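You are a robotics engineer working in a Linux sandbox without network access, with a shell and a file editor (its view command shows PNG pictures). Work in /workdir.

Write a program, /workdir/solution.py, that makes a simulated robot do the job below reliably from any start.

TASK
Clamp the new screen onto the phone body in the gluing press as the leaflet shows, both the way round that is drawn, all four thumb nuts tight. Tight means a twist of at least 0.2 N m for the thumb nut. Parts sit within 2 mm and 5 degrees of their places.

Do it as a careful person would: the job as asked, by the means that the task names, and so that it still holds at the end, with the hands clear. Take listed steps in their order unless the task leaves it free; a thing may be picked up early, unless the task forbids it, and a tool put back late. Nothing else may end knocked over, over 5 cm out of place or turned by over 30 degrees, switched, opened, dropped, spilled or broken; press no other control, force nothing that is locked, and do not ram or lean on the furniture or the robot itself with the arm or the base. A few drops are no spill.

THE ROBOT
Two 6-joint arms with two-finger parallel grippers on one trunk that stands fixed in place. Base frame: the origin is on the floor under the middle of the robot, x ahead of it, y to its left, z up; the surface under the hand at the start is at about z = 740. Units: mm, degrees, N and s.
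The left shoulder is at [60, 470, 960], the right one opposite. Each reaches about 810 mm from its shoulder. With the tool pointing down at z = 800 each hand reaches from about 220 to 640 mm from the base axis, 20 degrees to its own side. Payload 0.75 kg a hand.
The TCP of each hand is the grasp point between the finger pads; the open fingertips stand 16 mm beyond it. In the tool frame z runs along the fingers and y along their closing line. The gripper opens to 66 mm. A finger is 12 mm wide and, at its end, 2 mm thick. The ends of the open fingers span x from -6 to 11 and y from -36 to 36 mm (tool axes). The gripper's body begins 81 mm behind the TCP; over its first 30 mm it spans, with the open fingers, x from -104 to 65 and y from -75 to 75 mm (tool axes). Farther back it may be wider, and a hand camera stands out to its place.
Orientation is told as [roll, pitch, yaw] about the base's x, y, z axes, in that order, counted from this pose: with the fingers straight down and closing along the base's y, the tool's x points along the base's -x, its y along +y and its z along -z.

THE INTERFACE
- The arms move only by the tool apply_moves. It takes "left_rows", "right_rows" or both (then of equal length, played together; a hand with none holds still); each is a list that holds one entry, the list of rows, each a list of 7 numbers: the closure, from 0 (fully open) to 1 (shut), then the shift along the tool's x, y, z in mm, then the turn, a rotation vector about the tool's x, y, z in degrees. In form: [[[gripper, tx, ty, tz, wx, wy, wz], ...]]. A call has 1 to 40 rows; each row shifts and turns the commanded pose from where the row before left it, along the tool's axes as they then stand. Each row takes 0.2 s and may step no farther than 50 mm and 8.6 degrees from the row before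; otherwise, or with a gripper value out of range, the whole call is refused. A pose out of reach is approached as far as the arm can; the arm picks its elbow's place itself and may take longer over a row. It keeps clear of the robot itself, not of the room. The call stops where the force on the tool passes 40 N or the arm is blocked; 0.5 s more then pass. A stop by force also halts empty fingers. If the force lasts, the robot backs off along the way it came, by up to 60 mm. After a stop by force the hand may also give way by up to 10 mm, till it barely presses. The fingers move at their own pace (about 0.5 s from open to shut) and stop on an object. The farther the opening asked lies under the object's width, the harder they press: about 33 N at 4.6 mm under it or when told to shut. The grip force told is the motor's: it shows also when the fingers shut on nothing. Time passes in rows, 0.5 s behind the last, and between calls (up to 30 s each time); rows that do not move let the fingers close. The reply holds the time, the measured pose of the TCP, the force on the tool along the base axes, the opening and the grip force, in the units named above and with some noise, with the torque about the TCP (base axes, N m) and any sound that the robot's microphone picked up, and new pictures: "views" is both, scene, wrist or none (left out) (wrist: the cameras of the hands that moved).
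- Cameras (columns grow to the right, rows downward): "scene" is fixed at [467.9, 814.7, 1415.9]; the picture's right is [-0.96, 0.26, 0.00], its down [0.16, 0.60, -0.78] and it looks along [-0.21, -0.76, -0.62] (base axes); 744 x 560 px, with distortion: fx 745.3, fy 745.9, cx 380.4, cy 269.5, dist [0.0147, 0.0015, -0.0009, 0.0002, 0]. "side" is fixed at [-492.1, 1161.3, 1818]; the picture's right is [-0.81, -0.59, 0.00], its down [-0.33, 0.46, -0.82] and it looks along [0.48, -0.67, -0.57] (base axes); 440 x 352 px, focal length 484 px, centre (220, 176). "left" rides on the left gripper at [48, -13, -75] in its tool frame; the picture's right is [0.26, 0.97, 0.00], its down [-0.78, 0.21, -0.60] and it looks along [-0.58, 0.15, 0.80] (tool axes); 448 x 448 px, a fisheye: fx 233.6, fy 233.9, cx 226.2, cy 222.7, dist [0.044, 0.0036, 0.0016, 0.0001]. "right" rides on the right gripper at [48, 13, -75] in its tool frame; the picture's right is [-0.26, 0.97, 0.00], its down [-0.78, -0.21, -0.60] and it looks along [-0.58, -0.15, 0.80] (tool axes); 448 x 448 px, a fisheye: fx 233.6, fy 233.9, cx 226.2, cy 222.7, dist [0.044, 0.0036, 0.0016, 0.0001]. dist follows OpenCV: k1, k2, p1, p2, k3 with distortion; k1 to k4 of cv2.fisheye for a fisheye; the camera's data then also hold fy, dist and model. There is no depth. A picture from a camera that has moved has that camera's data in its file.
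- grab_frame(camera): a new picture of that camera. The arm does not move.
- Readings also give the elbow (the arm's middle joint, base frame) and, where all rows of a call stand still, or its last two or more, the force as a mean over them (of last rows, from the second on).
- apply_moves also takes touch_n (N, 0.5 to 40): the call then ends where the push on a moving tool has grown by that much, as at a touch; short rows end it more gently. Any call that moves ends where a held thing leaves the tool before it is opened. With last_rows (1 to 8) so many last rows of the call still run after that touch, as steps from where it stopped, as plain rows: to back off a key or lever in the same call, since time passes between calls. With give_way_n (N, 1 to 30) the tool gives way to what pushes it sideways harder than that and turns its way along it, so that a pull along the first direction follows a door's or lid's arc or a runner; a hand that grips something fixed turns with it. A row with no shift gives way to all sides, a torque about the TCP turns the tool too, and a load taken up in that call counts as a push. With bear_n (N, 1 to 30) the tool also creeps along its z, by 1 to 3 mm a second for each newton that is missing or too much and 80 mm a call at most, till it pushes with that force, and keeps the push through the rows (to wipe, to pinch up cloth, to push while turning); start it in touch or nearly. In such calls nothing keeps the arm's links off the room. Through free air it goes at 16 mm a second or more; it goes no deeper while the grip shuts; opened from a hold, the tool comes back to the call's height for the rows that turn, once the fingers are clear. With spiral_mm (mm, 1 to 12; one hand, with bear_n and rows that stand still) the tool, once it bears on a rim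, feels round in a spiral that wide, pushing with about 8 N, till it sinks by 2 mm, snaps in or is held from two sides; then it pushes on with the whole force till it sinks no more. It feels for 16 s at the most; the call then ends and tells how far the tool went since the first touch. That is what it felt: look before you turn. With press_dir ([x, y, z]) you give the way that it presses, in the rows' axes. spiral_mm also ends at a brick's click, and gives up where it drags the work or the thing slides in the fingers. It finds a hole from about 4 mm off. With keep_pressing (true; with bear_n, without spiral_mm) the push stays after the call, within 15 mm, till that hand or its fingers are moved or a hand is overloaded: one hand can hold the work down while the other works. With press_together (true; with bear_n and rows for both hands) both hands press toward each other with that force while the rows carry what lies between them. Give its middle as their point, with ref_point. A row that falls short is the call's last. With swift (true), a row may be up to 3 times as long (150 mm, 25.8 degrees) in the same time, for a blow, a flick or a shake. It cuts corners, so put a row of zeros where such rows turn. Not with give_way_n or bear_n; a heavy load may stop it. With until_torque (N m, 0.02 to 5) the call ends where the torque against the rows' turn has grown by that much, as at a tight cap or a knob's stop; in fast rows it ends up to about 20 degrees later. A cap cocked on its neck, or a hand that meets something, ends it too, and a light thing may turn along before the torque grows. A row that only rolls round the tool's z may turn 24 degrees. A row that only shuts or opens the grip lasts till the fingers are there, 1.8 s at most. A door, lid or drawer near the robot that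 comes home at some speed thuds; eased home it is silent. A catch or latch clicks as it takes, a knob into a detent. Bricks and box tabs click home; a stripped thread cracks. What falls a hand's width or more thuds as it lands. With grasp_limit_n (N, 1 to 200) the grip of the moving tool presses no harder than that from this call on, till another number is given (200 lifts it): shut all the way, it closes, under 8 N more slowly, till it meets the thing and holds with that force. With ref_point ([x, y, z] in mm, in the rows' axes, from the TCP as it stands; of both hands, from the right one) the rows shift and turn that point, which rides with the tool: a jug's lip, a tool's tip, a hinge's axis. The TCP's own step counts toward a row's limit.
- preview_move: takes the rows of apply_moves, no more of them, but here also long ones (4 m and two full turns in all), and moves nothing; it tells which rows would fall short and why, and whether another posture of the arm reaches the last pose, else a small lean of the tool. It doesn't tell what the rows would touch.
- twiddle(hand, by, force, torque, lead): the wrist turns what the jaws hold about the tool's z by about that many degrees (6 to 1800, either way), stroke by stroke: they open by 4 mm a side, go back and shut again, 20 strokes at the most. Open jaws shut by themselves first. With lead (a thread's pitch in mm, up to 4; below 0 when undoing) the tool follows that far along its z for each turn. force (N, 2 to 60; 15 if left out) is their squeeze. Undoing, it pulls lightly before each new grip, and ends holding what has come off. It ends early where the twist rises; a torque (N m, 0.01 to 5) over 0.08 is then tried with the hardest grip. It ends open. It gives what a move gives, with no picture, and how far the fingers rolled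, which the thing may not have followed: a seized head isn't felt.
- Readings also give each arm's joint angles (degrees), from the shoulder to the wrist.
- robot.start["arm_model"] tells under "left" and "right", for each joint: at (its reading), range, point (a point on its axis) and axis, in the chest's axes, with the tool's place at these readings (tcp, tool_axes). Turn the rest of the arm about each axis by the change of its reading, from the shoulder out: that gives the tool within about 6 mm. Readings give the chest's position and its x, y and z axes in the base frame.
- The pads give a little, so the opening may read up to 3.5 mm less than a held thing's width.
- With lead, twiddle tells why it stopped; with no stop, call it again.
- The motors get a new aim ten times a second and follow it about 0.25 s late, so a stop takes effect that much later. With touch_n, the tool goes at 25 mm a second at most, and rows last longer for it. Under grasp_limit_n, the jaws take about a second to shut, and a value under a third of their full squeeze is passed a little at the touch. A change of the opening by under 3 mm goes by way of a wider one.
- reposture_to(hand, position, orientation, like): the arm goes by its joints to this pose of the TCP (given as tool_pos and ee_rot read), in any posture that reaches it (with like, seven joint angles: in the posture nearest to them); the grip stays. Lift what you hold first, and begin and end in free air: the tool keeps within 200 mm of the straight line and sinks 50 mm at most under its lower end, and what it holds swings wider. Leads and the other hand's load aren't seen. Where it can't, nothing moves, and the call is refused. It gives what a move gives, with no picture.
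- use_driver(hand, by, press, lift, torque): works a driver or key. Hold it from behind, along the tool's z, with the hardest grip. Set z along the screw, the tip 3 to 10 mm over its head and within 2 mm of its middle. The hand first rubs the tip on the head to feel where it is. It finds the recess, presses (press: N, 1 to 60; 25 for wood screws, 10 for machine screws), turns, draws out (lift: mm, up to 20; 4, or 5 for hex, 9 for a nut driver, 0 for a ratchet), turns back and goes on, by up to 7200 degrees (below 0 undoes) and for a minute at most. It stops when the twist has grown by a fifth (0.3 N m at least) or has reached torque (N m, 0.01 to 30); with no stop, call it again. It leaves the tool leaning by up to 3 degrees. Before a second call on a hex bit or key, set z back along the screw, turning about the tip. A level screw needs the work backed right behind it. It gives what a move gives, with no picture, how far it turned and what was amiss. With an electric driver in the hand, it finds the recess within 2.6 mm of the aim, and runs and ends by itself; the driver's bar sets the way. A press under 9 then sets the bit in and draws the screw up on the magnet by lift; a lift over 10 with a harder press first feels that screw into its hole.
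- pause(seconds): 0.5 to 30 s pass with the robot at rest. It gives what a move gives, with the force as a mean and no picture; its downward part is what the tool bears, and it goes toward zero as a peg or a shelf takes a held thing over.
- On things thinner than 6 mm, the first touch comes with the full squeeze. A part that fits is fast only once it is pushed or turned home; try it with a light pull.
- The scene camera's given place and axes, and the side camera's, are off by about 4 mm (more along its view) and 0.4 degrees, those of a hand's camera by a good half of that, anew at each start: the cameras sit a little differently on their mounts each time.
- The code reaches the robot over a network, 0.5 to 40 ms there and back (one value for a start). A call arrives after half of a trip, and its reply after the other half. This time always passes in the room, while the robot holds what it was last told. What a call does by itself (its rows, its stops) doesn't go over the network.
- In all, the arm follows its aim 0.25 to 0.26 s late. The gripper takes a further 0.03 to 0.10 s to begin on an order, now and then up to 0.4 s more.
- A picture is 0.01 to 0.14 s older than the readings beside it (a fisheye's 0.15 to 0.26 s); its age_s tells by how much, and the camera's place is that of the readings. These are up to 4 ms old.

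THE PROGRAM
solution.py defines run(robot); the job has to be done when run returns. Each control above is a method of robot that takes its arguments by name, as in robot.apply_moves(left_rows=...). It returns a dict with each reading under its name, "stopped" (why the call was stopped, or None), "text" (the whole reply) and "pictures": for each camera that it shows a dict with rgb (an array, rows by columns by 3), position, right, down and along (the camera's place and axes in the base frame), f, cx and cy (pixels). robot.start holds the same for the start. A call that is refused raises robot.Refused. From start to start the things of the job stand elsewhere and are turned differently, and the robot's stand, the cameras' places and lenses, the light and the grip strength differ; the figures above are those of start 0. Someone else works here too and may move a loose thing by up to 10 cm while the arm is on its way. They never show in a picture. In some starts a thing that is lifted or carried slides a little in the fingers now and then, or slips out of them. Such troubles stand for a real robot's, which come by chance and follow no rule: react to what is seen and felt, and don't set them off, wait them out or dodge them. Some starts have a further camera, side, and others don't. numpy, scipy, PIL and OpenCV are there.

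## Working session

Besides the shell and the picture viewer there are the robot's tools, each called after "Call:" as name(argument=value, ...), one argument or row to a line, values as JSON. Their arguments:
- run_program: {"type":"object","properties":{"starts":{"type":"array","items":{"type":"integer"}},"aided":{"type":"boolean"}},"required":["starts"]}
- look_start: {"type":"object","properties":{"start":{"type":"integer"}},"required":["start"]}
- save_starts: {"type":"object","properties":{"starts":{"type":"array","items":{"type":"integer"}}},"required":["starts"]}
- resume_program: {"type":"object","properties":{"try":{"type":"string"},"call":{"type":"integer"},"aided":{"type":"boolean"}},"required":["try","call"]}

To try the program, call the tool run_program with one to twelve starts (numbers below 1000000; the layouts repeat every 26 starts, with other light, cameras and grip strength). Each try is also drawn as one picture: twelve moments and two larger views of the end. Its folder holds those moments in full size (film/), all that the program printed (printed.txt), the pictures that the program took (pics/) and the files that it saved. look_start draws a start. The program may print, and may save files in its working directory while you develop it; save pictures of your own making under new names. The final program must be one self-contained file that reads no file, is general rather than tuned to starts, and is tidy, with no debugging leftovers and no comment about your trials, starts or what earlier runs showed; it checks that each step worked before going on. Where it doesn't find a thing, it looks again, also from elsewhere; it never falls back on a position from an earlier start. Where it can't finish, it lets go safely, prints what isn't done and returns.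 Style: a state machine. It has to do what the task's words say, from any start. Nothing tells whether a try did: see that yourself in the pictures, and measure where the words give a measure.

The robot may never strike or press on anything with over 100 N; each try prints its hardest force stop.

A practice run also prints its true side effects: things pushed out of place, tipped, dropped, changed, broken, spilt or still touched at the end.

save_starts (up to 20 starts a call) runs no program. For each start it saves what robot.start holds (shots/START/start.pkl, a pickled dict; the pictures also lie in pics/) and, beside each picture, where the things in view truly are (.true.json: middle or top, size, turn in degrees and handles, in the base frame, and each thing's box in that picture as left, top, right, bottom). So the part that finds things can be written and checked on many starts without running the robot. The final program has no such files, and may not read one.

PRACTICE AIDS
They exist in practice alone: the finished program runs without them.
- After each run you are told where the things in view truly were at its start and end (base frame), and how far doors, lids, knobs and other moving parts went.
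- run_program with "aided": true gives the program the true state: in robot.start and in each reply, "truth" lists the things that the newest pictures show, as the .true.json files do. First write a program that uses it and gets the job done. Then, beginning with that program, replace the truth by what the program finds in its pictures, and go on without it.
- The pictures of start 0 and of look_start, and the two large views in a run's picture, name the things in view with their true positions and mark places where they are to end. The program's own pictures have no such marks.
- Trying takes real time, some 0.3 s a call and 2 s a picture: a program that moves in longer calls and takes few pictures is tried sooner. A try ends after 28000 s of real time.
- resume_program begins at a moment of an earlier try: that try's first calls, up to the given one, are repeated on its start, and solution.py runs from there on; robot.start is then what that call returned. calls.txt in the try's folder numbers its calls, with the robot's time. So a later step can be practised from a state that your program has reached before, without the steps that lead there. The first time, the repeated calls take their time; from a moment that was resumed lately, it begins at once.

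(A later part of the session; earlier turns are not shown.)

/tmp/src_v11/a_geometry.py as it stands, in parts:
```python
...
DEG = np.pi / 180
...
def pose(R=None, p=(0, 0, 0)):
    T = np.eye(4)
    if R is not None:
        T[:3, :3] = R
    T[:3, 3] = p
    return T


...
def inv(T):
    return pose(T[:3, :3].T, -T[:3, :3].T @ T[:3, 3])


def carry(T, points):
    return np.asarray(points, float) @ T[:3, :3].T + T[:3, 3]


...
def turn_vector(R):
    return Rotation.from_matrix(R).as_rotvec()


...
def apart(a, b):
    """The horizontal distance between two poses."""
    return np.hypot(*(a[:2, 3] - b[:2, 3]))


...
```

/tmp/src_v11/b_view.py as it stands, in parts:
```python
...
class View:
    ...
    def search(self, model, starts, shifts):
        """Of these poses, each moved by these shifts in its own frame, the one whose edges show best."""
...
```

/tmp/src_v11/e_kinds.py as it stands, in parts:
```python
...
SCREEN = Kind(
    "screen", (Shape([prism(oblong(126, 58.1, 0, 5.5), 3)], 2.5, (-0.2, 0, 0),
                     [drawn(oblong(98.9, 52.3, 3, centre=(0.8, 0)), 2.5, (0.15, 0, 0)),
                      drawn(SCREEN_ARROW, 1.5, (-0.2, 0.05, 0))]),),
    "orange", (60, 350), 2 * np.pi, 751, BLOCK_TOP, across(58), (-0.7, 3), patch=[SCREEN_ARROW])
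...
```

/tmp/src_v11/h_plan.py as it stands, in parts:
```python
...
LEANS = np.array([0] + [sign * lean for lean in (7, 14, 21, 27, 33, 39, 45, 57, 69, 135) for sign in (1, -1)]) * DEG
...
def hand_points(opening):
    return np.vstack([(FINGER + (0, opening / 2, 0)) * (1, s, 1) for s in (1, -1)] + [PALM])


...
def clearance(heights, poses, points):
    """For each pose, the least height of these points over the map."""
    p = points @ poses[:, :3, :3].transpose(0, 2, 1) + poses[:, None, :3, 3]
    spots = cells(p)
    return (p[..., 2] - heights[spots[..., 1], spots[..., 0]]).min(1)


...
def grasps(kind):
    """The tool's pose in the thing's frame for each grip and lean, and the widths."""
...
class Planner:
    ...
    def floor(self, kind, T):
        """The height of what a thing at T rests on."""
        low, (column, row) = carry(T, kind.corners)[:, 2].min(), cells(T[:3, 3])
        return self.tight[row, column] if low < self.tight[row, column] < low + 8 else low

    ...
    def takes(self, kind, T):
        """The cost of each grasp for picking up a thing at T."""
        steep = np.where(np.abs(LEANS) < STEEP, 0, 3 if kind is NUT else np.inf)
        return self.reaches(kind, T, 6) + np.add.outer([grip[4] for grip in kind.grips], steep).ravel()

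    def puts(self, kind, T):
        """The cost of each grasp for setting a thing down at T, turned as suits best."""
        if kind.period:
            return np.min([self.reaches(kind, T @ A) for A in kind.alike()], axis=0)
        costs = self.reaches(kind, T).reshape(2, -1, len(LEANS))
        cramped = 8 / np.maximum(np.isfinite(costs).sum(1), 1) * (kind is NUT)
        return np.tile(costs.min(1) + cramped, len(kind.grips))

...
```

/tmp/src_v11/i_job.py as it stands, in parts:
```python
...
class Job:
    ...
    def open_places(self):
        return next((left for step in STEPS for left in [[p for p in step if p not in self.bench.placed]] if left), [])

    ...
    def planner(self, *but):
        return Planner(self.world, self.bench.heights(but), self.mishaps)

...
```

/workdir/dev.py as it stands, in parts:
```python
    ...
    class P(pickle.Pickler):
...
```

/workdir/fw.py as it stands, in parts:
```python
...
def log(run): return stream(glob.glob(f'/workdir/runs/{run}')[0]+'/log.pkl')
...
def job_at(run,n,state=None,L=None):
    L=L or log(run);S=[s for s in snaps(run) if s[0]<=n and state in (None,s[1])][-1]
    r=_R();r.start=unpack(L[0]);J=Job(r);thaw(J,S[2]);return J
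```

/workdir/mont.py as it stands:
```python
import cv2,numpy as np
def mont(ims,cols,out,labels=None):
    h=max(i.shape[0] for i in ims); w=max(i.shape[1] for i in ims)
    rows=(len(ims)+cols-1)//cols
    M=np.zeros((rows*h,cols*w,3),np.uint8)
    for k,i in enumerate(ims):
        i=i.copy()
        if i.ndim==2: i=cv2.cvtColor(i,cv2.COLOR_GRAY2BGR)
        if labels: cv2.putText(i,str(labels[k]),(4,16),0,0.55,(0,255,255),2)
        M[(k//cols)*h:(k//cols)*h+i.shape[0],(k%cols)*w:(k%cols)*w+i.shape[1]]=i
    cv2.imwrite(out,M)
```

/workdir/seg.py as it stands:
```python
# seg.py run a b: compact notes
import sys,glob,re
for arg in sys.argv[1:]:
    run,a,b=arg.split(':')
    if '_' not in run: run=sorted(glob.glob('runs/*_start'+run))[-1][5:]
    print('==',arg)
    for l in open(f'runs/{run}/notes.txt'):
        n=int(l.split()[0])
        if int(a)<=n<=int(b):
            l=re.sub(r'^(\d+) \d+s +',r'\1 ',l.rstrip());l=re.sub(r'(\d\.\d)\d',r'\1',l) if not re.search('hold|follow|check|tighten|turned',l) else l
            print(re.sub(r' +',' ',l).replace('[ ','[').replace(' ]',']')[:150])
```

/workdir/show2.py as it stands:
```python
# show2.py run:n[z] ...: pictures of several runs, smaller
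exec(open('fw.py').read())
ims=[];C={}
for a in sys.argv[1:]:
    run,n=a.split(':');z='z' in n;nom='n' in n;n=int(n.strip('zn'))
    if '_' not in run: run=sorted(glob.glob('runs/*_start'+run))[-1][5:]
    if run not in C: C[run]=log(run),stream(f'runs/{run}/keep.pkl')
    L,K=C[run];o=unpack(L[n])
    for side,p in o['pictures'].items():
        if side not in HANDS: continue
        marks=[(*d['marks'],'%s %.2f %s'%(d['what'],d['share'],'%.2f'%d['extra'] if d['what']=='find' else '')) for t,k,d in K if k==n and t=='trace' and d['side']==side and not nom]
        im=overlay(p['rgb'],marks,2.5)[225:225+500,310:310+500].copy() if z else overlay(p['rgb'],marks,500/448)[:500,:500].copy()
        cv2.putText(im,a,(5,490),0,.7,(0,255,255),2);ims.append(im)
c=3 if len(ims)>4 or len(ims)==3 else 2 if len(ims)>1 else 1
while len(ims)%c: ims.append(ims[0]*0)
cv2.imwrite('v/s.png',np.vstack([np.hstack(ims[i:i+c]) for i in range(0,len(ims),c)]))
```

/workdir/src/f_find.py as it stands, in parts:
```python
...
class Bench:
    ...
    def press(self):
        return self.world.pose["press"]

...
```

```bash
cd /workdir && cat > t138.py <<'E'
exec(open('fw.py').read())
r='029_start152';L=log(r)
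for n in (240,252):
    J=job_at(r,n,'inspect',L);B=J.bench;t=J.plan.thing;P=J.planner(t)
    X=inv(B.press)@t.pose
    print(n,'in press',X[:3,3],turn_vector(X[:3,:3])/DEG,'floor',P.floor(SCREEN,t.pose),carry(t.pose,SCREEN.corners)[:,2].min(),t.fallen)
    c=P.takes(SCREEN,t.pose);print(' takes',c.min(1))
    print(' puts',J.planner().puts(SCREEN,B.press@J.open_places()[0].pose).min(1))
    poses,w=grasps(SCREEN);T=t.pose@poses;pts=hand_points(66)
    fl=P.floor(SCREEN,t.pose);h=np.where(P.tight>fl+1,P.tight,0)
    cl=clearance(h,T,pts).reshape(-1,len(LEANS));print(cl[:,:7].round(1))
    print([ (k.kind.name,k.pose[:3,3].round(),round(k.merit,2)) for k in B.loose if not k.kind.small], [(k.kind.name,k.pose[:3,3].round()) for k in B.loose if k.kind.small and apart(k.pose,B.press)<150])
    print(c.reshape(2,-1,len(LEANS))[0,:,:7].round(1))
    print(J.planner().puts(SCREEN,B.press@J.open_places()[0].pose).reshape(2,-1,len(LEANS))[0,:,:7].round(1))
E
python t138.py; python show2.py 152:241n 152:252n 152:241 152:251
```

```text
240 in press [-11.02 -21.81  33.81] [-7.37  0.89 -3.42] floor 769.4218576515498 769.4218576515498 True
 takes [0.65 4.32]
 puts [inf inf]
[[76.3 64.5 63.1 54.4 47.1 45.2 39.4]
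 [79.5 64.  77.  48.7 67.7 37.4 60.5]
 [53.5 62.3 46.3 50.2 31.7 39.  25.1]
 [51.2 36.4 83.3 26.4 67.9 20.5 57.6]
 [75.3 59.4 78.6 47.6 69.5 36.3 42.8]
 [79.5 68.7 78.  60.6 45.3 51.4 37.5]
 [25.8 51.3 20.7 48.1 15.5 32.8 14.2]
 [25.8 24.5 32.4 22.7 73.7 17.2 63.9]
 [58.5 39.4 85.7 32.7 69.4 32.8 59.3]
 [79.5 67.6 44.4 56.5 40.9 45.3 28.2]]
[('silicone pad', array([281., 328., 752.]), np.float64(1.75)), ('screen', array([423.,  71., 774.]), np.float64(1.6)), ('pressure plate', array([295.,  56., 741.]), np.float64(1.67))] []
[[2.2 2.4 2.3 inf 2.6 inf 1.2]
 [0.6 0.7 0.8 1.  inf 1.6 inf]
 [4.2 4.3 4.3 5.7 2.6 inf 3.2]
 [2.6 2.7 2.8 3.  3.7 3.5 inf]
 [4.2 5.8 4.3 inf 4.6 inf 3.2]
 [2.7 2.7 3.6 3.  inf 3.6 inf]
 [3.9 4.  4.3 4.4 4.7 inf 5.4]
 [4.3 4.4 4.5 4.7 4.9 5.2 9.9]
 [3.9 inf 4.  inf 4.3 inf 4.9]
 [4.4 4.5 inf 4.8 inf 5.3 inf]]
[[inf inf inf inf inf inf inf]
 [inf inf inf inf inf inf inf]
 [inf inf inf inf inf inf inf]
 [inf inf inf inf inf inf inf]
 [inf inf inf inf inf inf inf]
 [inf inf inf inf inf inf inf]
 [inf inf inf inf inf inf inf]
 [inf inf inf inf inf inf inf]
 [inf inf inf inf inf inf inf]
 [inf inf inf inf inf inf inf]]
252 in press [-10.4  -18.16  30.39] [-6.38  0.93 -3.43] floor 767.0516 766.4290821900737 True
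 takes [0.61 4.3 ]
 puts [inf inf]
[[72.6 61.8 59.4 50.8 46.1 41.6 38.3]
 [75.9 61.1 74.2 46.4 64.9 35.  57.7]
 [52.5 59.7 43.9 46.6 33.  35.4 22.7]
 [53.1 34.  79.7 23.8 65.1 17.9 54.7]
 [72.7 59.3 76.  45.2 66.9 33.7 39.2]
 [76.  65.1 75.1 55.  43.6 45.8 35.8]
 [19.  49.  13.9 44.5  8.9 32.3  7.9]
 [19.  13.8 25.4 12.6 70.6 11.1 60.3]
 [51.9 36.8 82.1 26.4 66.8 20.1 56.6]
 [50.  64.  42.7 52.9 38.7 42.7 25.3]]
[('silicone pad', array([279., 326., 751.]), np.float64(1.75)), ('screen', array([427.,  70., 770.]), np.float64(1.76)), ('pressure plate', array([291.,  52., 741.]), np.float64(1.68))] []
[[2.1 2.4 2.2 inf 2.6 inf 1.2]
 [0.6 0.7 0.8 1.  inf 1.5 inf]
 [4.1 4.3 4.2 6.1 4.6 inf 3.2]
 [2.6 2.7 2.8 3.  3.9 3.5 inf]
 [4.1 6.5 4.2 inf 4.6 inf 3.2]
 [2.6 2.7 3.8 3.  inf 3.5 inf]
 [5.  4.9 5.1 5.2 5.7 inf 6.4]
 [5.4 5.4 5.4 5.7 5.6 6.6 inf]
 [4.  inf 4.  inf 4.3 inf 4.9]
 [4.3 4.4 inf 4.7 inf 5.3 inf]]
[[inf inf inf inf inf inf inf]
 [inf inf inf inf inf inf inf]
 [inf inf inf inf inf inf inf]
 [inf inf inf inf inf inf inf]
 [inf inf inf inf inf inf inf]
 [inf inf inf inf inf inf inf]
 [inf inf inf inf inf inf inf]
 [inf inf inf inf inf inf inf]
 [inf inf inf inf inf inf inf]
 [inf inf inf inf inf inf inf]]
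```

View /workdir/v/s.png

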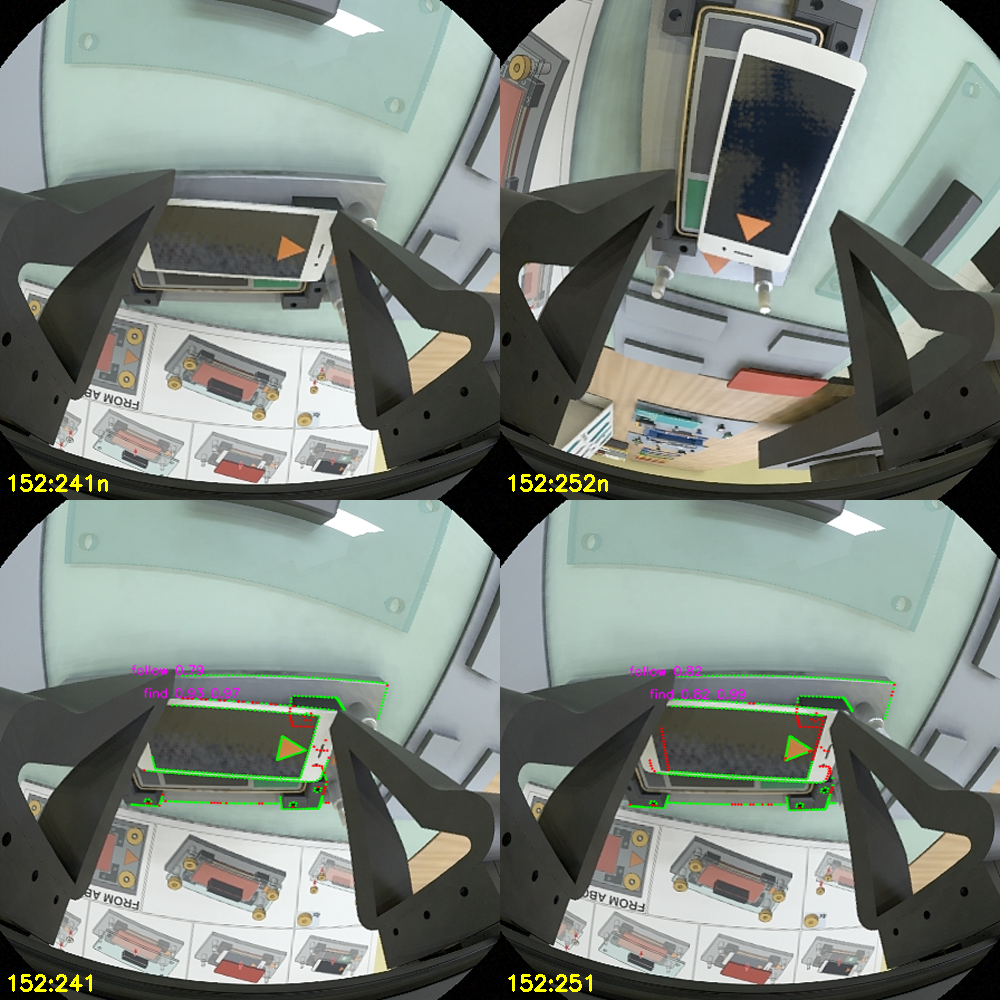

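```bash
cd /workdir && python seg.py 144:378:400 | cut -c1-120; python show2.py 144:379nz 144:390nz 144:399nz 144:400nz; cat > t139.py <<'E'
import glob,re,numpy as np
rows=[]
for f in sorted(glob.glob('runs/02[5689]_*/notes.txt')):
    L=open(f).read().split('\n');kind=None
    for i,l in enumerate(L):
        m=re.match(r'(\d+) \d+s +plan (.*?) \[(.*?)\] (\w+) cost (\S+) lean (\d+)',l)
        if m: kind=m.group(2);pl=m
        if kind=='washer' and ' gripped ' in l:
            op=float(l.split('gripped')[1].split()[0]);h=L[i+1]
            z=float(pl.group(3).split()[2])
            if z>749 and z<761: rows.append((f[5:18],l.split()[0],pl.group(4),pl.group(6),op,re.sub(r' +',' ',h)[:90]))
print(len(rows))
for r in rows:
    m=re.search(r'\[(.*)\]',r[5]);v=np.array(m.group(1).split(),float) if m and 'hold' in r[5] else None
    if r[4]<18.6 or v is None or abs(v[3])>4 or abs(v[2])>3: print(*r)
print(np.percentile([r[4] for r in rows],[1,5,25,50,75,95]))
E
python t139.py
```

```text
== 144:378:400
378 found off by [-0.9 2.4 3.2] lean 0
378 plan washer [513.0 -209.7 755.8] right cost 0.4 lean 7 width 20 place [92. -34.3]
378 STATE grasp
379 follow washer 1.00 48 [-0.79 -0.65 -2.21 0.36 -0.75 -0.04]
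380 aim 0 [2.6 2.3 0. 0.8 -1.0 -0.0] height 8.0
381 aim 1 [2.0 1.3 0. 0.4 -0.7 0.0] height 6.7
382 aim 2 [0.0 -0.2 0. -0.0 -0.1 0.0] height 6.3
382 lower: left 6.3 pushed 0.0 [-2.1 -1.5]
383 lower: left 1.9 pushed 0.0 [-1.2 -0.7]
384 lower: left 0.6 pushed 0.0 [0.0 -0.8]
386 gripped 13.6 [0.0 -0.9 -0.9 -0.1 0.2 0.1]
386 TROUBLE the fingers missed the washer
386 STATE recover
388 STATE choose
388 plan washer [444.9 -213.2 752.1] right cost 0.4 lean 7 width 20 place [92. -34.3]
388 STATE approach
389 found off by [0.5 2.1 3.0] lean 0
389 plan washer [445.4 -211.1 755.1] right cost 0.4 lean 7 width 20 place [92. -34.3]
389 STATE grasp
390 follow washer 1.00 48 [0.27 -0.1 -1.87 0.03 -0.11 0.02]
391 aim 0 [1.1 1.6 -0. 0.7 -0.7 0.0] height 9.8
392 aim 1 [1.4 1.5 0. 0.3 -0.4 0.0] height 7.1
393 aim 2 [0.4 0.4 0. 0.0 0.0 -0.0] height 7.0
393 lower: left 7.0 pushed 0.0 [-2.1 -1.3]
394 lower: left 6.7 pushed 3.7 [-2.8 -1.2]
395 lower: left 3.7 pushed 0.0 [-1.3 -0.9]
396 lower: left 0.5 pushed 0.0 [0.1 -0.0]
398 gripped 17.7 [0.1 -0.0 -0.8 -0. 0.2 0.0]
399 hold washer 0.62 30 [4.07 1.44 2.16 -6.06 -0.55 -0.75]
399 overhang 3.5
399 STATE insert
400 hold washer 0.86 42 [-0.32 0.22 0.25 -3.71 -0.98 -0.51]
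400 follow press 0.80 94 [0.17 0.07 -0.3 -0.03 -0.05 0.]
184
025_start60/n 272 right 7 18.3 273 419s hold washer 0.88 43 [ 0.56 0.95 1.69 0.92 -1.66 -0.17]
025_start60/n 393 right 7 17.9 394 584s hold washer 0.82 40 [ 1.22 0.08 1.33 -1.67 -1.29 -0.24]
025_start60/n 439 left 14 18.1 440 645s hold washer 0.79 33 [ 0.3 -1.34 4.02 1.58 1.51 -0.26]
025_start61/n 271 left 7 18.2 272 383s hold washer 0.72 36 [ 1.04 -3.3 3.17 -1.7 -0.41 -0. ]
025_start61/n 293 left 14 18.4 294 412s hold washer 0.84 42 [ 0.3 -1.14 1.19 -0.41 0.09 -0.05]
025_start61/n 315 left 27 18.2 316 437s hold washer 0.88 42 [ 0.71 -2.24 3.04 -1.15 0.05 -0.17]
025_start61/n 337 right 21 18.2 338 467s hold washer 0.88 42 [ 0.08 -0.05 0.43 0.58 -0.15 0.2 ]
025_start62/n 311 right 0 18.4 312 461s hold washer 0.84 43 [ 0.85 0.09 0.42 -0.11 0.08 -0. ]
025_start62/n 360 right 0 18.0 361 516s hold washer 0.68 34 [ 0.37 -0.15 1.23 -1.45 -1.13 0.01]
025_start62/n 408 right 0 18.3 409 580s hold washer 0.92 47 [ 0.26 0.45 0.73 0.81 1.52 -0. ]
025_start63/n 300 right 0 18.5 301 455s hold washer 0.88 45 [ 1.05 3.75 1.85 -0.87 -0.91 0.01]
025_start63/n 342 right 7 18.3 343 512s hold washer 0.82 40 [ 1.97 0.29 2.04 -1.29 -1.7 -0.2 ]
025_start63/n 368 right 14 18.1 369 541s hold washer 0.94 46 [ 0.87 0.13 1.16 4.49 -0.05 1.06]
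025_start64/n 375 right 21 17.5 376 521s hold washer 0.94 44 [ 1.41 -0.33 1.75 2.55 -0.39 0.96]
025_start64/n 403 right 33 17.8 404 556s hold washer 0.84 37 [ 0.89 1.42 2.75 -1.57 -5.32 -3.43]
025_start64/n 424 right 33 17.7 425 579s hold washer 0.49 24 [ 0.66 3.91 4.03 6.53 -9.39 -4.54]
025_start64/n 465 right 33 19.2 466 642s hold washer 0.83 39 [ 0.97 -0.08 2.21 4.7 -0.82 2.98]
025_start64/n 482 right 33 19.3 483 673s hold washer 0.96 45 [1.63 0.26 3.11 2.1 0.98 1.46]
025_start64/n 530 right 33 17.7 531 740s hold washer 0.98 43 [ 1.68 -0.01 3.22 3.98 -3.92 2.52]
025_start65/n 220 left 14 18.1 221 335s hold washer 0.92 47 [ 1.16 -3.7 3.47 -1.46 5.1 -1.31]
025_start65/n 285 right 14 18.3 286 417s hold washer 0.73 37 [0.11 0.16 0.08 0.75 4.05 0.99]
025_start65/n 315 left 21 18.5 316 455s hold washer 0.90 45 [ 0.03 0.76 -0.04 0.97 -1.65 0.69]
025_start65/n 347 right 21 18.0 348 493s hold washer 0.80 40 [ 2.65 0.77 2.24 11.06 0.63 4.07]
025_start67/n 321 right 0 18.3 322 496s hold washer 0.79 41 [ 2.52 0.56 0.44 1.65 1.07 -0.02]
025_start67/n 387 right 0 17.8 388 573s hold washer 0.88 45 [ 2.65 0.64 1.75 0.89 -0.07 0.01]
025_start67/n 413 right 7 17.7 414 601s hold washer 0.85 41 [0.83 0.2 0.72 2.09 0.19 0.25]
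025_start67/n 448 right 27 18.2 449 638s hold washer 0.96 46 [-0.05 0.06 0.27 1.05 0.19 0.48]
025_start68/n 335 right 7 17.9 336 475s hold washer 0.82 40 [ 2.13 0.56 1.16 0.22 -0.14 0.02]
025_start68/n 360 right 7 17.9 361 504s hold washer 0.82 41 [ 3.44 0.88 1.98 -1.01 -1.06 -0.15]
025_start68/n 422 right 7 18.2 423 592s hold washer 0.80 40 [ 0.4 0.63 1.2 0.93 -3.64 -0.38]
025_start69/n 302 right 7 18.4 303 474s hold washer 0.86 42 [ 1.14 0.07 1.1 -5.29 -0.44 -0.62]
025_start69/n 353 right 0 18.2 354 540s hold washer 0.76 37 [ 1.5 0.36 0.81 0.05 -0.44 0. ]
025_start69/n 404 right 7 17.8 405 605s hold washer 0.88 45 [1.1 3.61 2.35 1.41 0.7 0.11]
025_start69/n 426 right 21 18.1 427 630s hold washer 0.80 39 [ 4.23 1.11 3.68 -1.61 -0.75 -0.67]
025_start71/n 268 right 7 17.6 269 418s hold washer 0.92 44 [1.74 0.4 1.63 2.12 0.3 0.25]
025_start71/n 304 right 14 18.1 305 458s hold washer 0.92 45 [2.14 0.52 1.05 0.89 0.94 0.26]
025_start71/n 326 left 27 18.1 327 488s hold washer 0.90 44 [ 0.37 -1. 1.34 0.9 0.37 -0.06]
026_start72/n 342 right 0 18.4 343 513s hold washer 0.69 34 [ 0.74 0.09 0.64 1.32 0.24 -0.01]
026_start72/n 369 right 0 18.0 370 544s hold washer 0.96 47 [ 0.63 1.29 1.46 0.05 -0.3 0.01]
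026_start72/n 416 right 0 18.0 417 612s hold washer 0.80 40 [ 1.25 0.28 0.45 0.2 0.87 -0. ]
026_start74/n 372 right 7 18.0 373 563s hold washer 0.96 48 [ 3.32 0.81 3.63 0.7 -4.37 -0.05]
026_start74/n 395 right 14 17.9 396 589s hold washer 0.86 42 [ 1.8 0.36 1.85 -3.13 -2.31 -0.87]
026_start74/n 421 right 0 18.5 422 618s hold washer 0.88 46 [ 0.39 0.48 0.97 0.6 -4.88 -0.01]
026_start75/n 278 right 14 17.8 279 402s hold washer 0.90 43 [ 3.55 0.62 3.1 -2.58 -0.49 -0.65]
026_start75/n 305 left 21 18.1 306 438s hold washer 0.80 40 [ 0.53 -1.86 2.52 -2.89 5.98 -2.53]
026_start75/n 352 right 27 17.8 353 497s hold washer 0.85 40 [ 2.44 0.36 2.66 -0.26 -0.89 -0.25]
026_start75/n 378 left 27 18.0 379 531s hold washer 0.81 39 [-0.27 0.88 -0.58 -0.31 5.74 -2.8 ]
026_start76/n 294 right 7 18.3 295 412s hold washer 0.92 47 [0.59 1.47 2.48 2.12 0.74 0.15]
026_start76/n 318 left 14 18.4 319 444s hold washer 0.84 41 [ 0.92 -2.29 2.84 -0.24 -4.14 0.95]
026_start76/n 347 right 21 18.2 348 477s hold washer 0.98 49 [-1.04 -0.41 0.52 4.97 0.35 1.8 ]
026_start76/n 373 left 21 18.1 374 510s hold washer 0.82 40 [ 1.06 -3.59 5.3 -1.63 -1.84 0.51]
026_start77/n 311 right 0 18.2 312 432s hold washer 0.78 38 [ 0.42 0.1 0.45 2.93 0.89 -0. ]
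026_start77/n 334 right 7 18.2 335 458s hold washer 0.75 38 [-0.26 -0.21 -0.04 -1.16 -0.04 -0.13]
026_start77/n 357 right 0 18.5 358 485s hold washer 0.86 43 [ 1.05 0.15 1.71 -0.04 -1.36 -0. ]
026_start77/n 405 right 0 17.6 406 553s hold washer 0.86 43 [ 0.97 2.31 2.01 0.33 -3.32 0. ]
026_start78/n 263 right 7 18.1 264 404s hold washer 0.84 43 [ 4.82 0.91 2.97 -0.47 -0.3 -0.06]
026_start78/n 291 right 21 18.4 292 437s hold washer 0.88 42 [ 0.75 -0.06 0.59 -3.83 -0.38 -1.41]
026_start78/n 400 right 0 17.5 401 587s hold washer 0.94 45 [ 0.56 1.72 1.22 -0.04 -2.33 0.02]
026_start79/n 400 right 0 18.3 401 539s hold washer 0.90 45 [ 0.5 1.21 1.19 0.23 -1.29 0. ]
026_start79/n 425 right 7 18.1 426 566s hold washer 0.56 28 [ 2.24 0.7 0.77 -5.26 0.21 -0.64]
026_start79/n 483 right 7 18.0 484 639s hold washer 0.81 44 [-1.22 -0.55 0.58 -0.34 -0.41 -0.04]
026_start79/n 509 right 0 18.4 510 668s hold washer 0.80 40 [ 0.65 0.05 0.88 -1.69 -1.13 -0.01]
026_start84/n 258 right 0 17.6 259 381s hold washer 0.84 41 [ 2.74 0.67 1.81 1.9 -0.89 -0.02]
026_start84/n 285 right 0 18.4 286 417s hold washer 0.84 42 [ 0.89 0.04 0.35 -2.96 -1.15 0. ]
026_start84/n 338 right 0 17.9 339 479s hold washer 0.73 36 [ 0.82 0.17 0.7 1.47 -0.5 -0. ]
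026_start88/n 367 right 0 18.1 368 512s hold washer 0.82 40 [-0.41 0.48 -0.38 -1.13 -0.71 0.04]
026_start88/n 424 right 0 17.9 425 584s hold washer 0.92 45 [-0.39 0.97 0.1 0.33 -0.7 -0.01]
026_start88/n 470 right 0 18.1 471 647s hold washer 0.80 39 [-1.41 0.28 0.09 -0.95 -1.15 -0. ]
026_start88/n 492 right 14 17.9 493 672s hold washer 0.92 45 [ 2.86 1.41 1.73 0.86 -0.78 0.14]
026_start92/n 372 right 7 18.5 373 514s hold washer 0.88 45 [-0.07 -0.36 0.06 -3.45 -0.36 -0.42]
026_start92/n 398 right 21 18.4 399 545s hold washer 0.86 42 [ 1.67 0.06 1.92 -0.4 0.46 -0.07]
026_start92/n 419 right 0 18.1 420 571s hold washer 0.80 41 [ 3.8 0.72 1.13 0.18 0.02 -0.01]
026_start92/n 472 right 0 18.4 473 638s hold washer 0.84 41 [ 1.44 0.13 1.55 2.79 0.49 -0.01]
026_start93/n 373 right 0 18.5 374 629s hold washer 0.55 28 [ 0.65 0.08 0.38 -0.64 -0.52 -0. ]
026_start93/n 414 right 0 18.0 415 684s hold washer 0.69 34 [ 0.57 0.12 0.16 1.78 1.26 -0. ]
026_start93/n 441 right 7 18.4 442 713s hold washer 0.76 38 [ 0.88 0.11 0.24 -0.32 0.61 -0.02]
026_start93/n 465 right 27 18.5 466 741s hold washer 0.85 40 [ 1.13 -0.31 0.69 1.2 0.46 0.53]
026_start96/n 290 right 0 18.5 291 428s hold washer 0.96 48 [ 0.26 0.5 0.45 -0.07 -1.38 -0. ]
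026_start96/n 328 right 14 18.3 329 470s hold washer 0.94 46 [ 1.2 0.28 1.01 -0.76 -0.02 -0.18]
026_start96/n 352 right 0 17.9 353 497s hold washer 0.71 35 [ 2.87 0.73 2.09 2.91 -0.42 -0. ]
026_start96/n 396 right 0 18.5 397 555s hold washer 0.82 40 [ 0.54 0.18 0.84 1.84 0.23 -0. ]
028_start106/ 288 right 7 17.7 289 439s hold washer 0.86 42 [ 1.04 2.88 1.92 0.81 -2.5 -0.26]
028_start106/ 338 right 14 18.1 339 504s hold washer 0.83 40 [ 0.81 1.99 2.14 0.23 -0.51 -0.11]
028_start106/ 366 left 14 18.3 367 537s hold washer 0.72 36 [ 1.39 -4.31 4.38 -2.53 0.69 -0.33]
028_start106/ 430 right 27 17.4 431 611s hold washer 0.94 50 [ 1.51 0.27 1.9 -0.46 0.35 -0.16]
028_start107/ 357 right 0 18.2 358 707s hold washer 0.76 37 [ 0.94 0.15 0.99 3.08 0.79 -0.01]
028_start107/ 383 right 7 18.0 384 734s hold washer 0.82 41 [ 1.54 0.4 0.71 -0.62 -0.42 -0.09]
028_start107/ 408 right 33 18.0 409 764s hold washer 0.87 40 [ 0.59 1.23 2.36 0.89 -1.64 -0.85]
028_start108/ 341 right 7 18.4 342 489s hold washer 0.84 43 [ 1.8 0.26 1.84 -0.7 -0.49 -0.1 ]
028_start108/ 379 right 21 18.1 380 529s hold washer 0.86 42 [ 1.74 0.19 2.18 -2.69 -1.49 -1.11]
028_start108/ 405 right 0 18.0 406 559s hold washer 0.72 36 [ 0.86 0.1 0.92 -0.29 -0.81 0. ]
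028_start111/ 324 right 21 18.1 325 474s hold washer 0.90 43 [ 1.43 0.15 1.59 -2.95 0.18 -1.07]
028_start111/ 350 left 21 18.0 351 508s hold washer 0.88 42 [ 0.51 -0.83 2.14 -0.73 -0.24 -0.01]
028_start111/ 429 left 27 18.1 430 610s hold washer 0.79 37 [ 1.06 -3.24 4.44 -0. 5.28 -2.57]
028_start112/ 264 left 7 18.2 265 399s hold washer 0.76 39 [ 1.2 -3.16 3.01 -1.53 -0.26 0. ]
028_start112/ 287 left 14 18.0 288 432s hold washer 0.81 35 [-0.11 -0.06 1.42 1.22 0.55 -0.05]
028_start112/ 311 right 21 18.0 312 465s hold washer 0.92 45 [ 0.9 0.04 1.98 2.01 -0.99 0.62]
028_start113/ 268 left 7 17.9 269 421s hold washer 0.88 43 [ 0.38 -2.08 0.71 1.16 0.79 -0.06]
028_start113/ 299 left 14 18.2 300 457s hold washer 0.70 35 [ 0.74 -1.7 2.48 -1.57 0.06 -0.13]
028_start113/ 326 left 27 18.2 327 491s hold washer 0.88 43 [ 0.76 -2.29 2.66 0.92 -2.84 1.49]
028_start113/ 343 left 27 17.9 344 511s hold washer 0.96 43 [ 0.53 -2.34 1.74 5.17 1.72 -0.14]
028_start113/ 370 right 33 17.9 371 544s hold washer 0.93 42 [2.48 0.7 3.16 1.4 0.78 0.99]
028_start113/ 389 left 39 18.0 390 574s hold washer 0.81 39 [ 0.13 -0.07 0.42 2.14 2.24 1.7 ]
028_start115/ 276 right 0 18.1 277 431s hold washer 0.86 42 [ 0.49 1.2 1.14 -1.27 3.68 0.01]
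028_start115/ 325 right 0 18.0 326 496s hold washer 0.86 42 [ 1.17 0.24 1.05 2.57 0.66 -0.01]
028_start115/ 380 right 7 17.9 381 563s hold washer 0.86 44 [0.04 0.04 0.46 1.36 5.72 0.69]
028_start115/ 425 right 7 18.4 426 620s hold washer 0.94 47 [1.84 0.41 1.58 0.59 0.02 0.07]
028_start117/ 261 left 14 17.7 262 376s hold washer 0.94 46 [ 0.83 -3.47 2.78 -1.3 -0.02 -0.08]
028_start117/ 293 right 14 18.1 294 420s hold washer 0.84 41 [ 0.19 0.22 0.23 0.18 -0.54 -0.11]
028_start117/ 320 left 21 18.1 321 454s hold washer 0.96 48 [ 1.05 -3.34 3.95 -2.47 1.49 -0.75]
028_start117/ 371 right 21 18.4 372 516s hold washer 0.90 44 [ 1.18 -0.01 1.53 -1.6 0.46 -0.54]
028_start120/ 295 right 0 18.2 296 417s hold washer 0.83 40 [ 1.6 0.45 1.35 3.11 -0.14 -0. ]
028_start120/ 317 right 7 17.6 318 444s hold washer 0.79 38 [ 0.69 2.56 1.23 -0.05 -2.95 -0.33]
028_start120/ 367 right 7 18.0 368 509s hold washer 0.78 38 [ 1.42 0.39 1.23 3.31 -0.53 0.37]
028_start120/ 391 right 7 17.9 392 536s hold washer 0.82 42 [ 0.56 0.16 0.67 -0.45 -0.8 -0.07]
028_start125/ 265 right 0 18.5 266 421s hold washer 0.73 37 [ 0.13 -0.06 0.44 -1.1 0.19 -0. ]
028_start125/ 287 right 7 18.5 288 448s hold washer 0.86 44 [0.46 0.1 0.04 0.15 0.35 0.03]
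028_start125/ 314 left 27 19.2 315 482s hold washer 0.88 44 [ 0.33 -2.33 3.64 -1.15 -1.77 0.88]
028_start125/ 356 right 0 17.7 357 541s hold washer 0.90 45 [ 0.6 1.63 1.32 0.69 -2.03 0. ]
029_start130/ 320 right 0 17.9 321 469s hold washer 0.88 44 [ 1.08 2.87 1.87 0.75 -0.65 -0.01]
029_start130/ 366 right 7 18.3 367 530s hold washer 0.92 47 [ 0.36 0.5 0.73 -0.25 0.1 0.01]
029_start130/ 403 right 14 18.4 404 568s hold washer 0.94 46 [-0.63 -0.47 0.22 0.95 0.42 0.22]
029_start131/ 309 right 0 18.1 310 438s hold washer 0.74 37 [ 1.01 2.98 1.7 1.21 -4.06 -0. ]
029_start131/ 351 right 0 17.9 352 492s hold washer 0.80 40 [ 2.02 0.34 1.07 -1.12 -0.98 -0.01]
029_start131/ 376 right 7 17.8 377 518s hold washer 0.92 45 [ 2.11 0.51 1.98 1.4 -1.74 0.11]
029_start135/ 299 right 14 18.0 300 452s hold washer 0.96 46 [ 1.03 0.05 1.59 -0.92 -1.31 -0.31]
029_start135/ 324 right 21 18.1 325 478s hold washer 0.96 46 [ 1.81 0.21 1.66 -3.34 0.55 -1.17]
029_start135/ 353 left 33 18.4 354 516s hold washer 0.79 37 [ 0.03 -0.26 0.08 -0.19 2.51 -1.56]
029_start135/ 387 left 39 18.2 388 560s hold washer 0.86 37 [ 0.08 -0.39 0.87 -0.69 0.19 -0.29]
029_start136/ 309 right 0 18.0 310 436s hold washer 0.78 40 [ 3.67 0.7 2.74 1.25 -1.5 -0.01]
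029_start136/ 409 right 21 19.2 410 558s hold washer 0.90 47 [0.49 0.05 0.54 4.28 0.41 1.59]
029_start140/ 257 right 14 18.5 258 412s hold washer 0.88 43 [0.29 0.04 0.56 2.22 0.2 0.53]
029_start140/ 285 right 0 18.3 286 446s hold washer 0.90 45 [ 0.31 0.71 0.68 0.12 -1.47 0. ]
029_start140/ 329 right 0 18.1 330 504s hold washer 0.69 34 [ 1.79 0.3 1.22 0.65 -0.33 -0. ]
029_start144/ 386 right 7 13.6 386 571s TROUBLE the fingers missed the washer
029_start144/ 398 right 7 17.7 399 586s hold washer 0.62 30 [ 4.07 1.44 2.16 -6.06 -0.55 -0.75]
029_start144/ 442 right 7 18.2 443 646s hold washer 0.86 43 [ 1.01 1.26 0.24 -3.15 -0.86 -0.42]
029_start144/ 469 right 21 18.1 470 678s hold washer 0.81 39 [ 3.11 1.58 2.88 -7.75 -0.56 -2.97]
029_start145/ 364 right 0 17.8 365 489s hold washer 0.75 38 [ 1.29 0.42 0.72 0. -0.03 -0. ]
029_start145/ 389 right 7 18.2 390 516s hold washer 0.86 43 [ 3.33 0.65 1.25 -0.44 1.16 -0.03]
029_start145/ 413 right 27 17.8 414 543s hold washer 0.82 40 [ 1.14 -0.3 1.16 -0.54 0.08 -0.27]
029_start147/ 288 right 14 18.7 289 431s hold washer 0.92 46 [ 2.37 0.41 3.24 3.62 -2.01 0.74]
029_start147/ 313 right 21 18.6 314 458s hold washer 0.94 48 [2.46 0.73 2.94 6.6 0.31 2.48]
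029_start147/ 393 right 0 15.5 394 567s TROUBLE the washer is not in the fingers
029_start148/ 295 right 0 18.2 296 458s hold washer 0.72 36 [ 0.26 -0.14 0.96 1.24 0.08 0. ]
029_start148/ 322 right 7 18.3 323 488s hold washer 0.79 38 [1.24 0.22 0.85 1.79 0.76 0.23]
029_start148/ 347 right 0 18.2 348 516s hold washer 0.65 33 [ 2.99 0.69 1.07 -1.65 -0.22 0.01]
029_start148/ 391 right 0 17.9 392 580s hold washer 0.63 31 [ 3.3 0.79 2.41 1.77 -1.43 0. ]
029_start149/ 339 right 0 18.1 340 486s hold washer 0.71 36 [ 1.51 0.38 0.34 -0.52 0.51 0. ]
029_start149/ 390 right 0 18.3 391 549s hold washer 0.90 45 [ 0.18 0.37 -0.07 -0.42 0.81 0. ]
029_start149/ 434 right 7 18.5 435 605s hold washer 0.67 34 [0.44 1.37 0.88 1.59 2.7 0.37]
029_start149/ 459 right 14 17.9 460 633s hold washer 0.86 42 [3.61 0.68 2.36 1.4 1.09 0.4 ]
029_start150/ 328 right 0 18.0 329 449s hold washer 0.96 46 [ 0.11 -0.14 0.6 0.5 2.86 0.02]
029_start150/ 380 right 21 18.5 381 507s hold washer 0.90 43 [1.45 0.12 1.93 1.81 0.65 0.74]
029_start150/ 409 right 0 17.9 410 541s hold washer 0.68 34 [ 2.51 0.44 1.43 -0.05 0.51 -0.01]
[17.077 17.7   18.    18.2   18.5   19.2  ]
```

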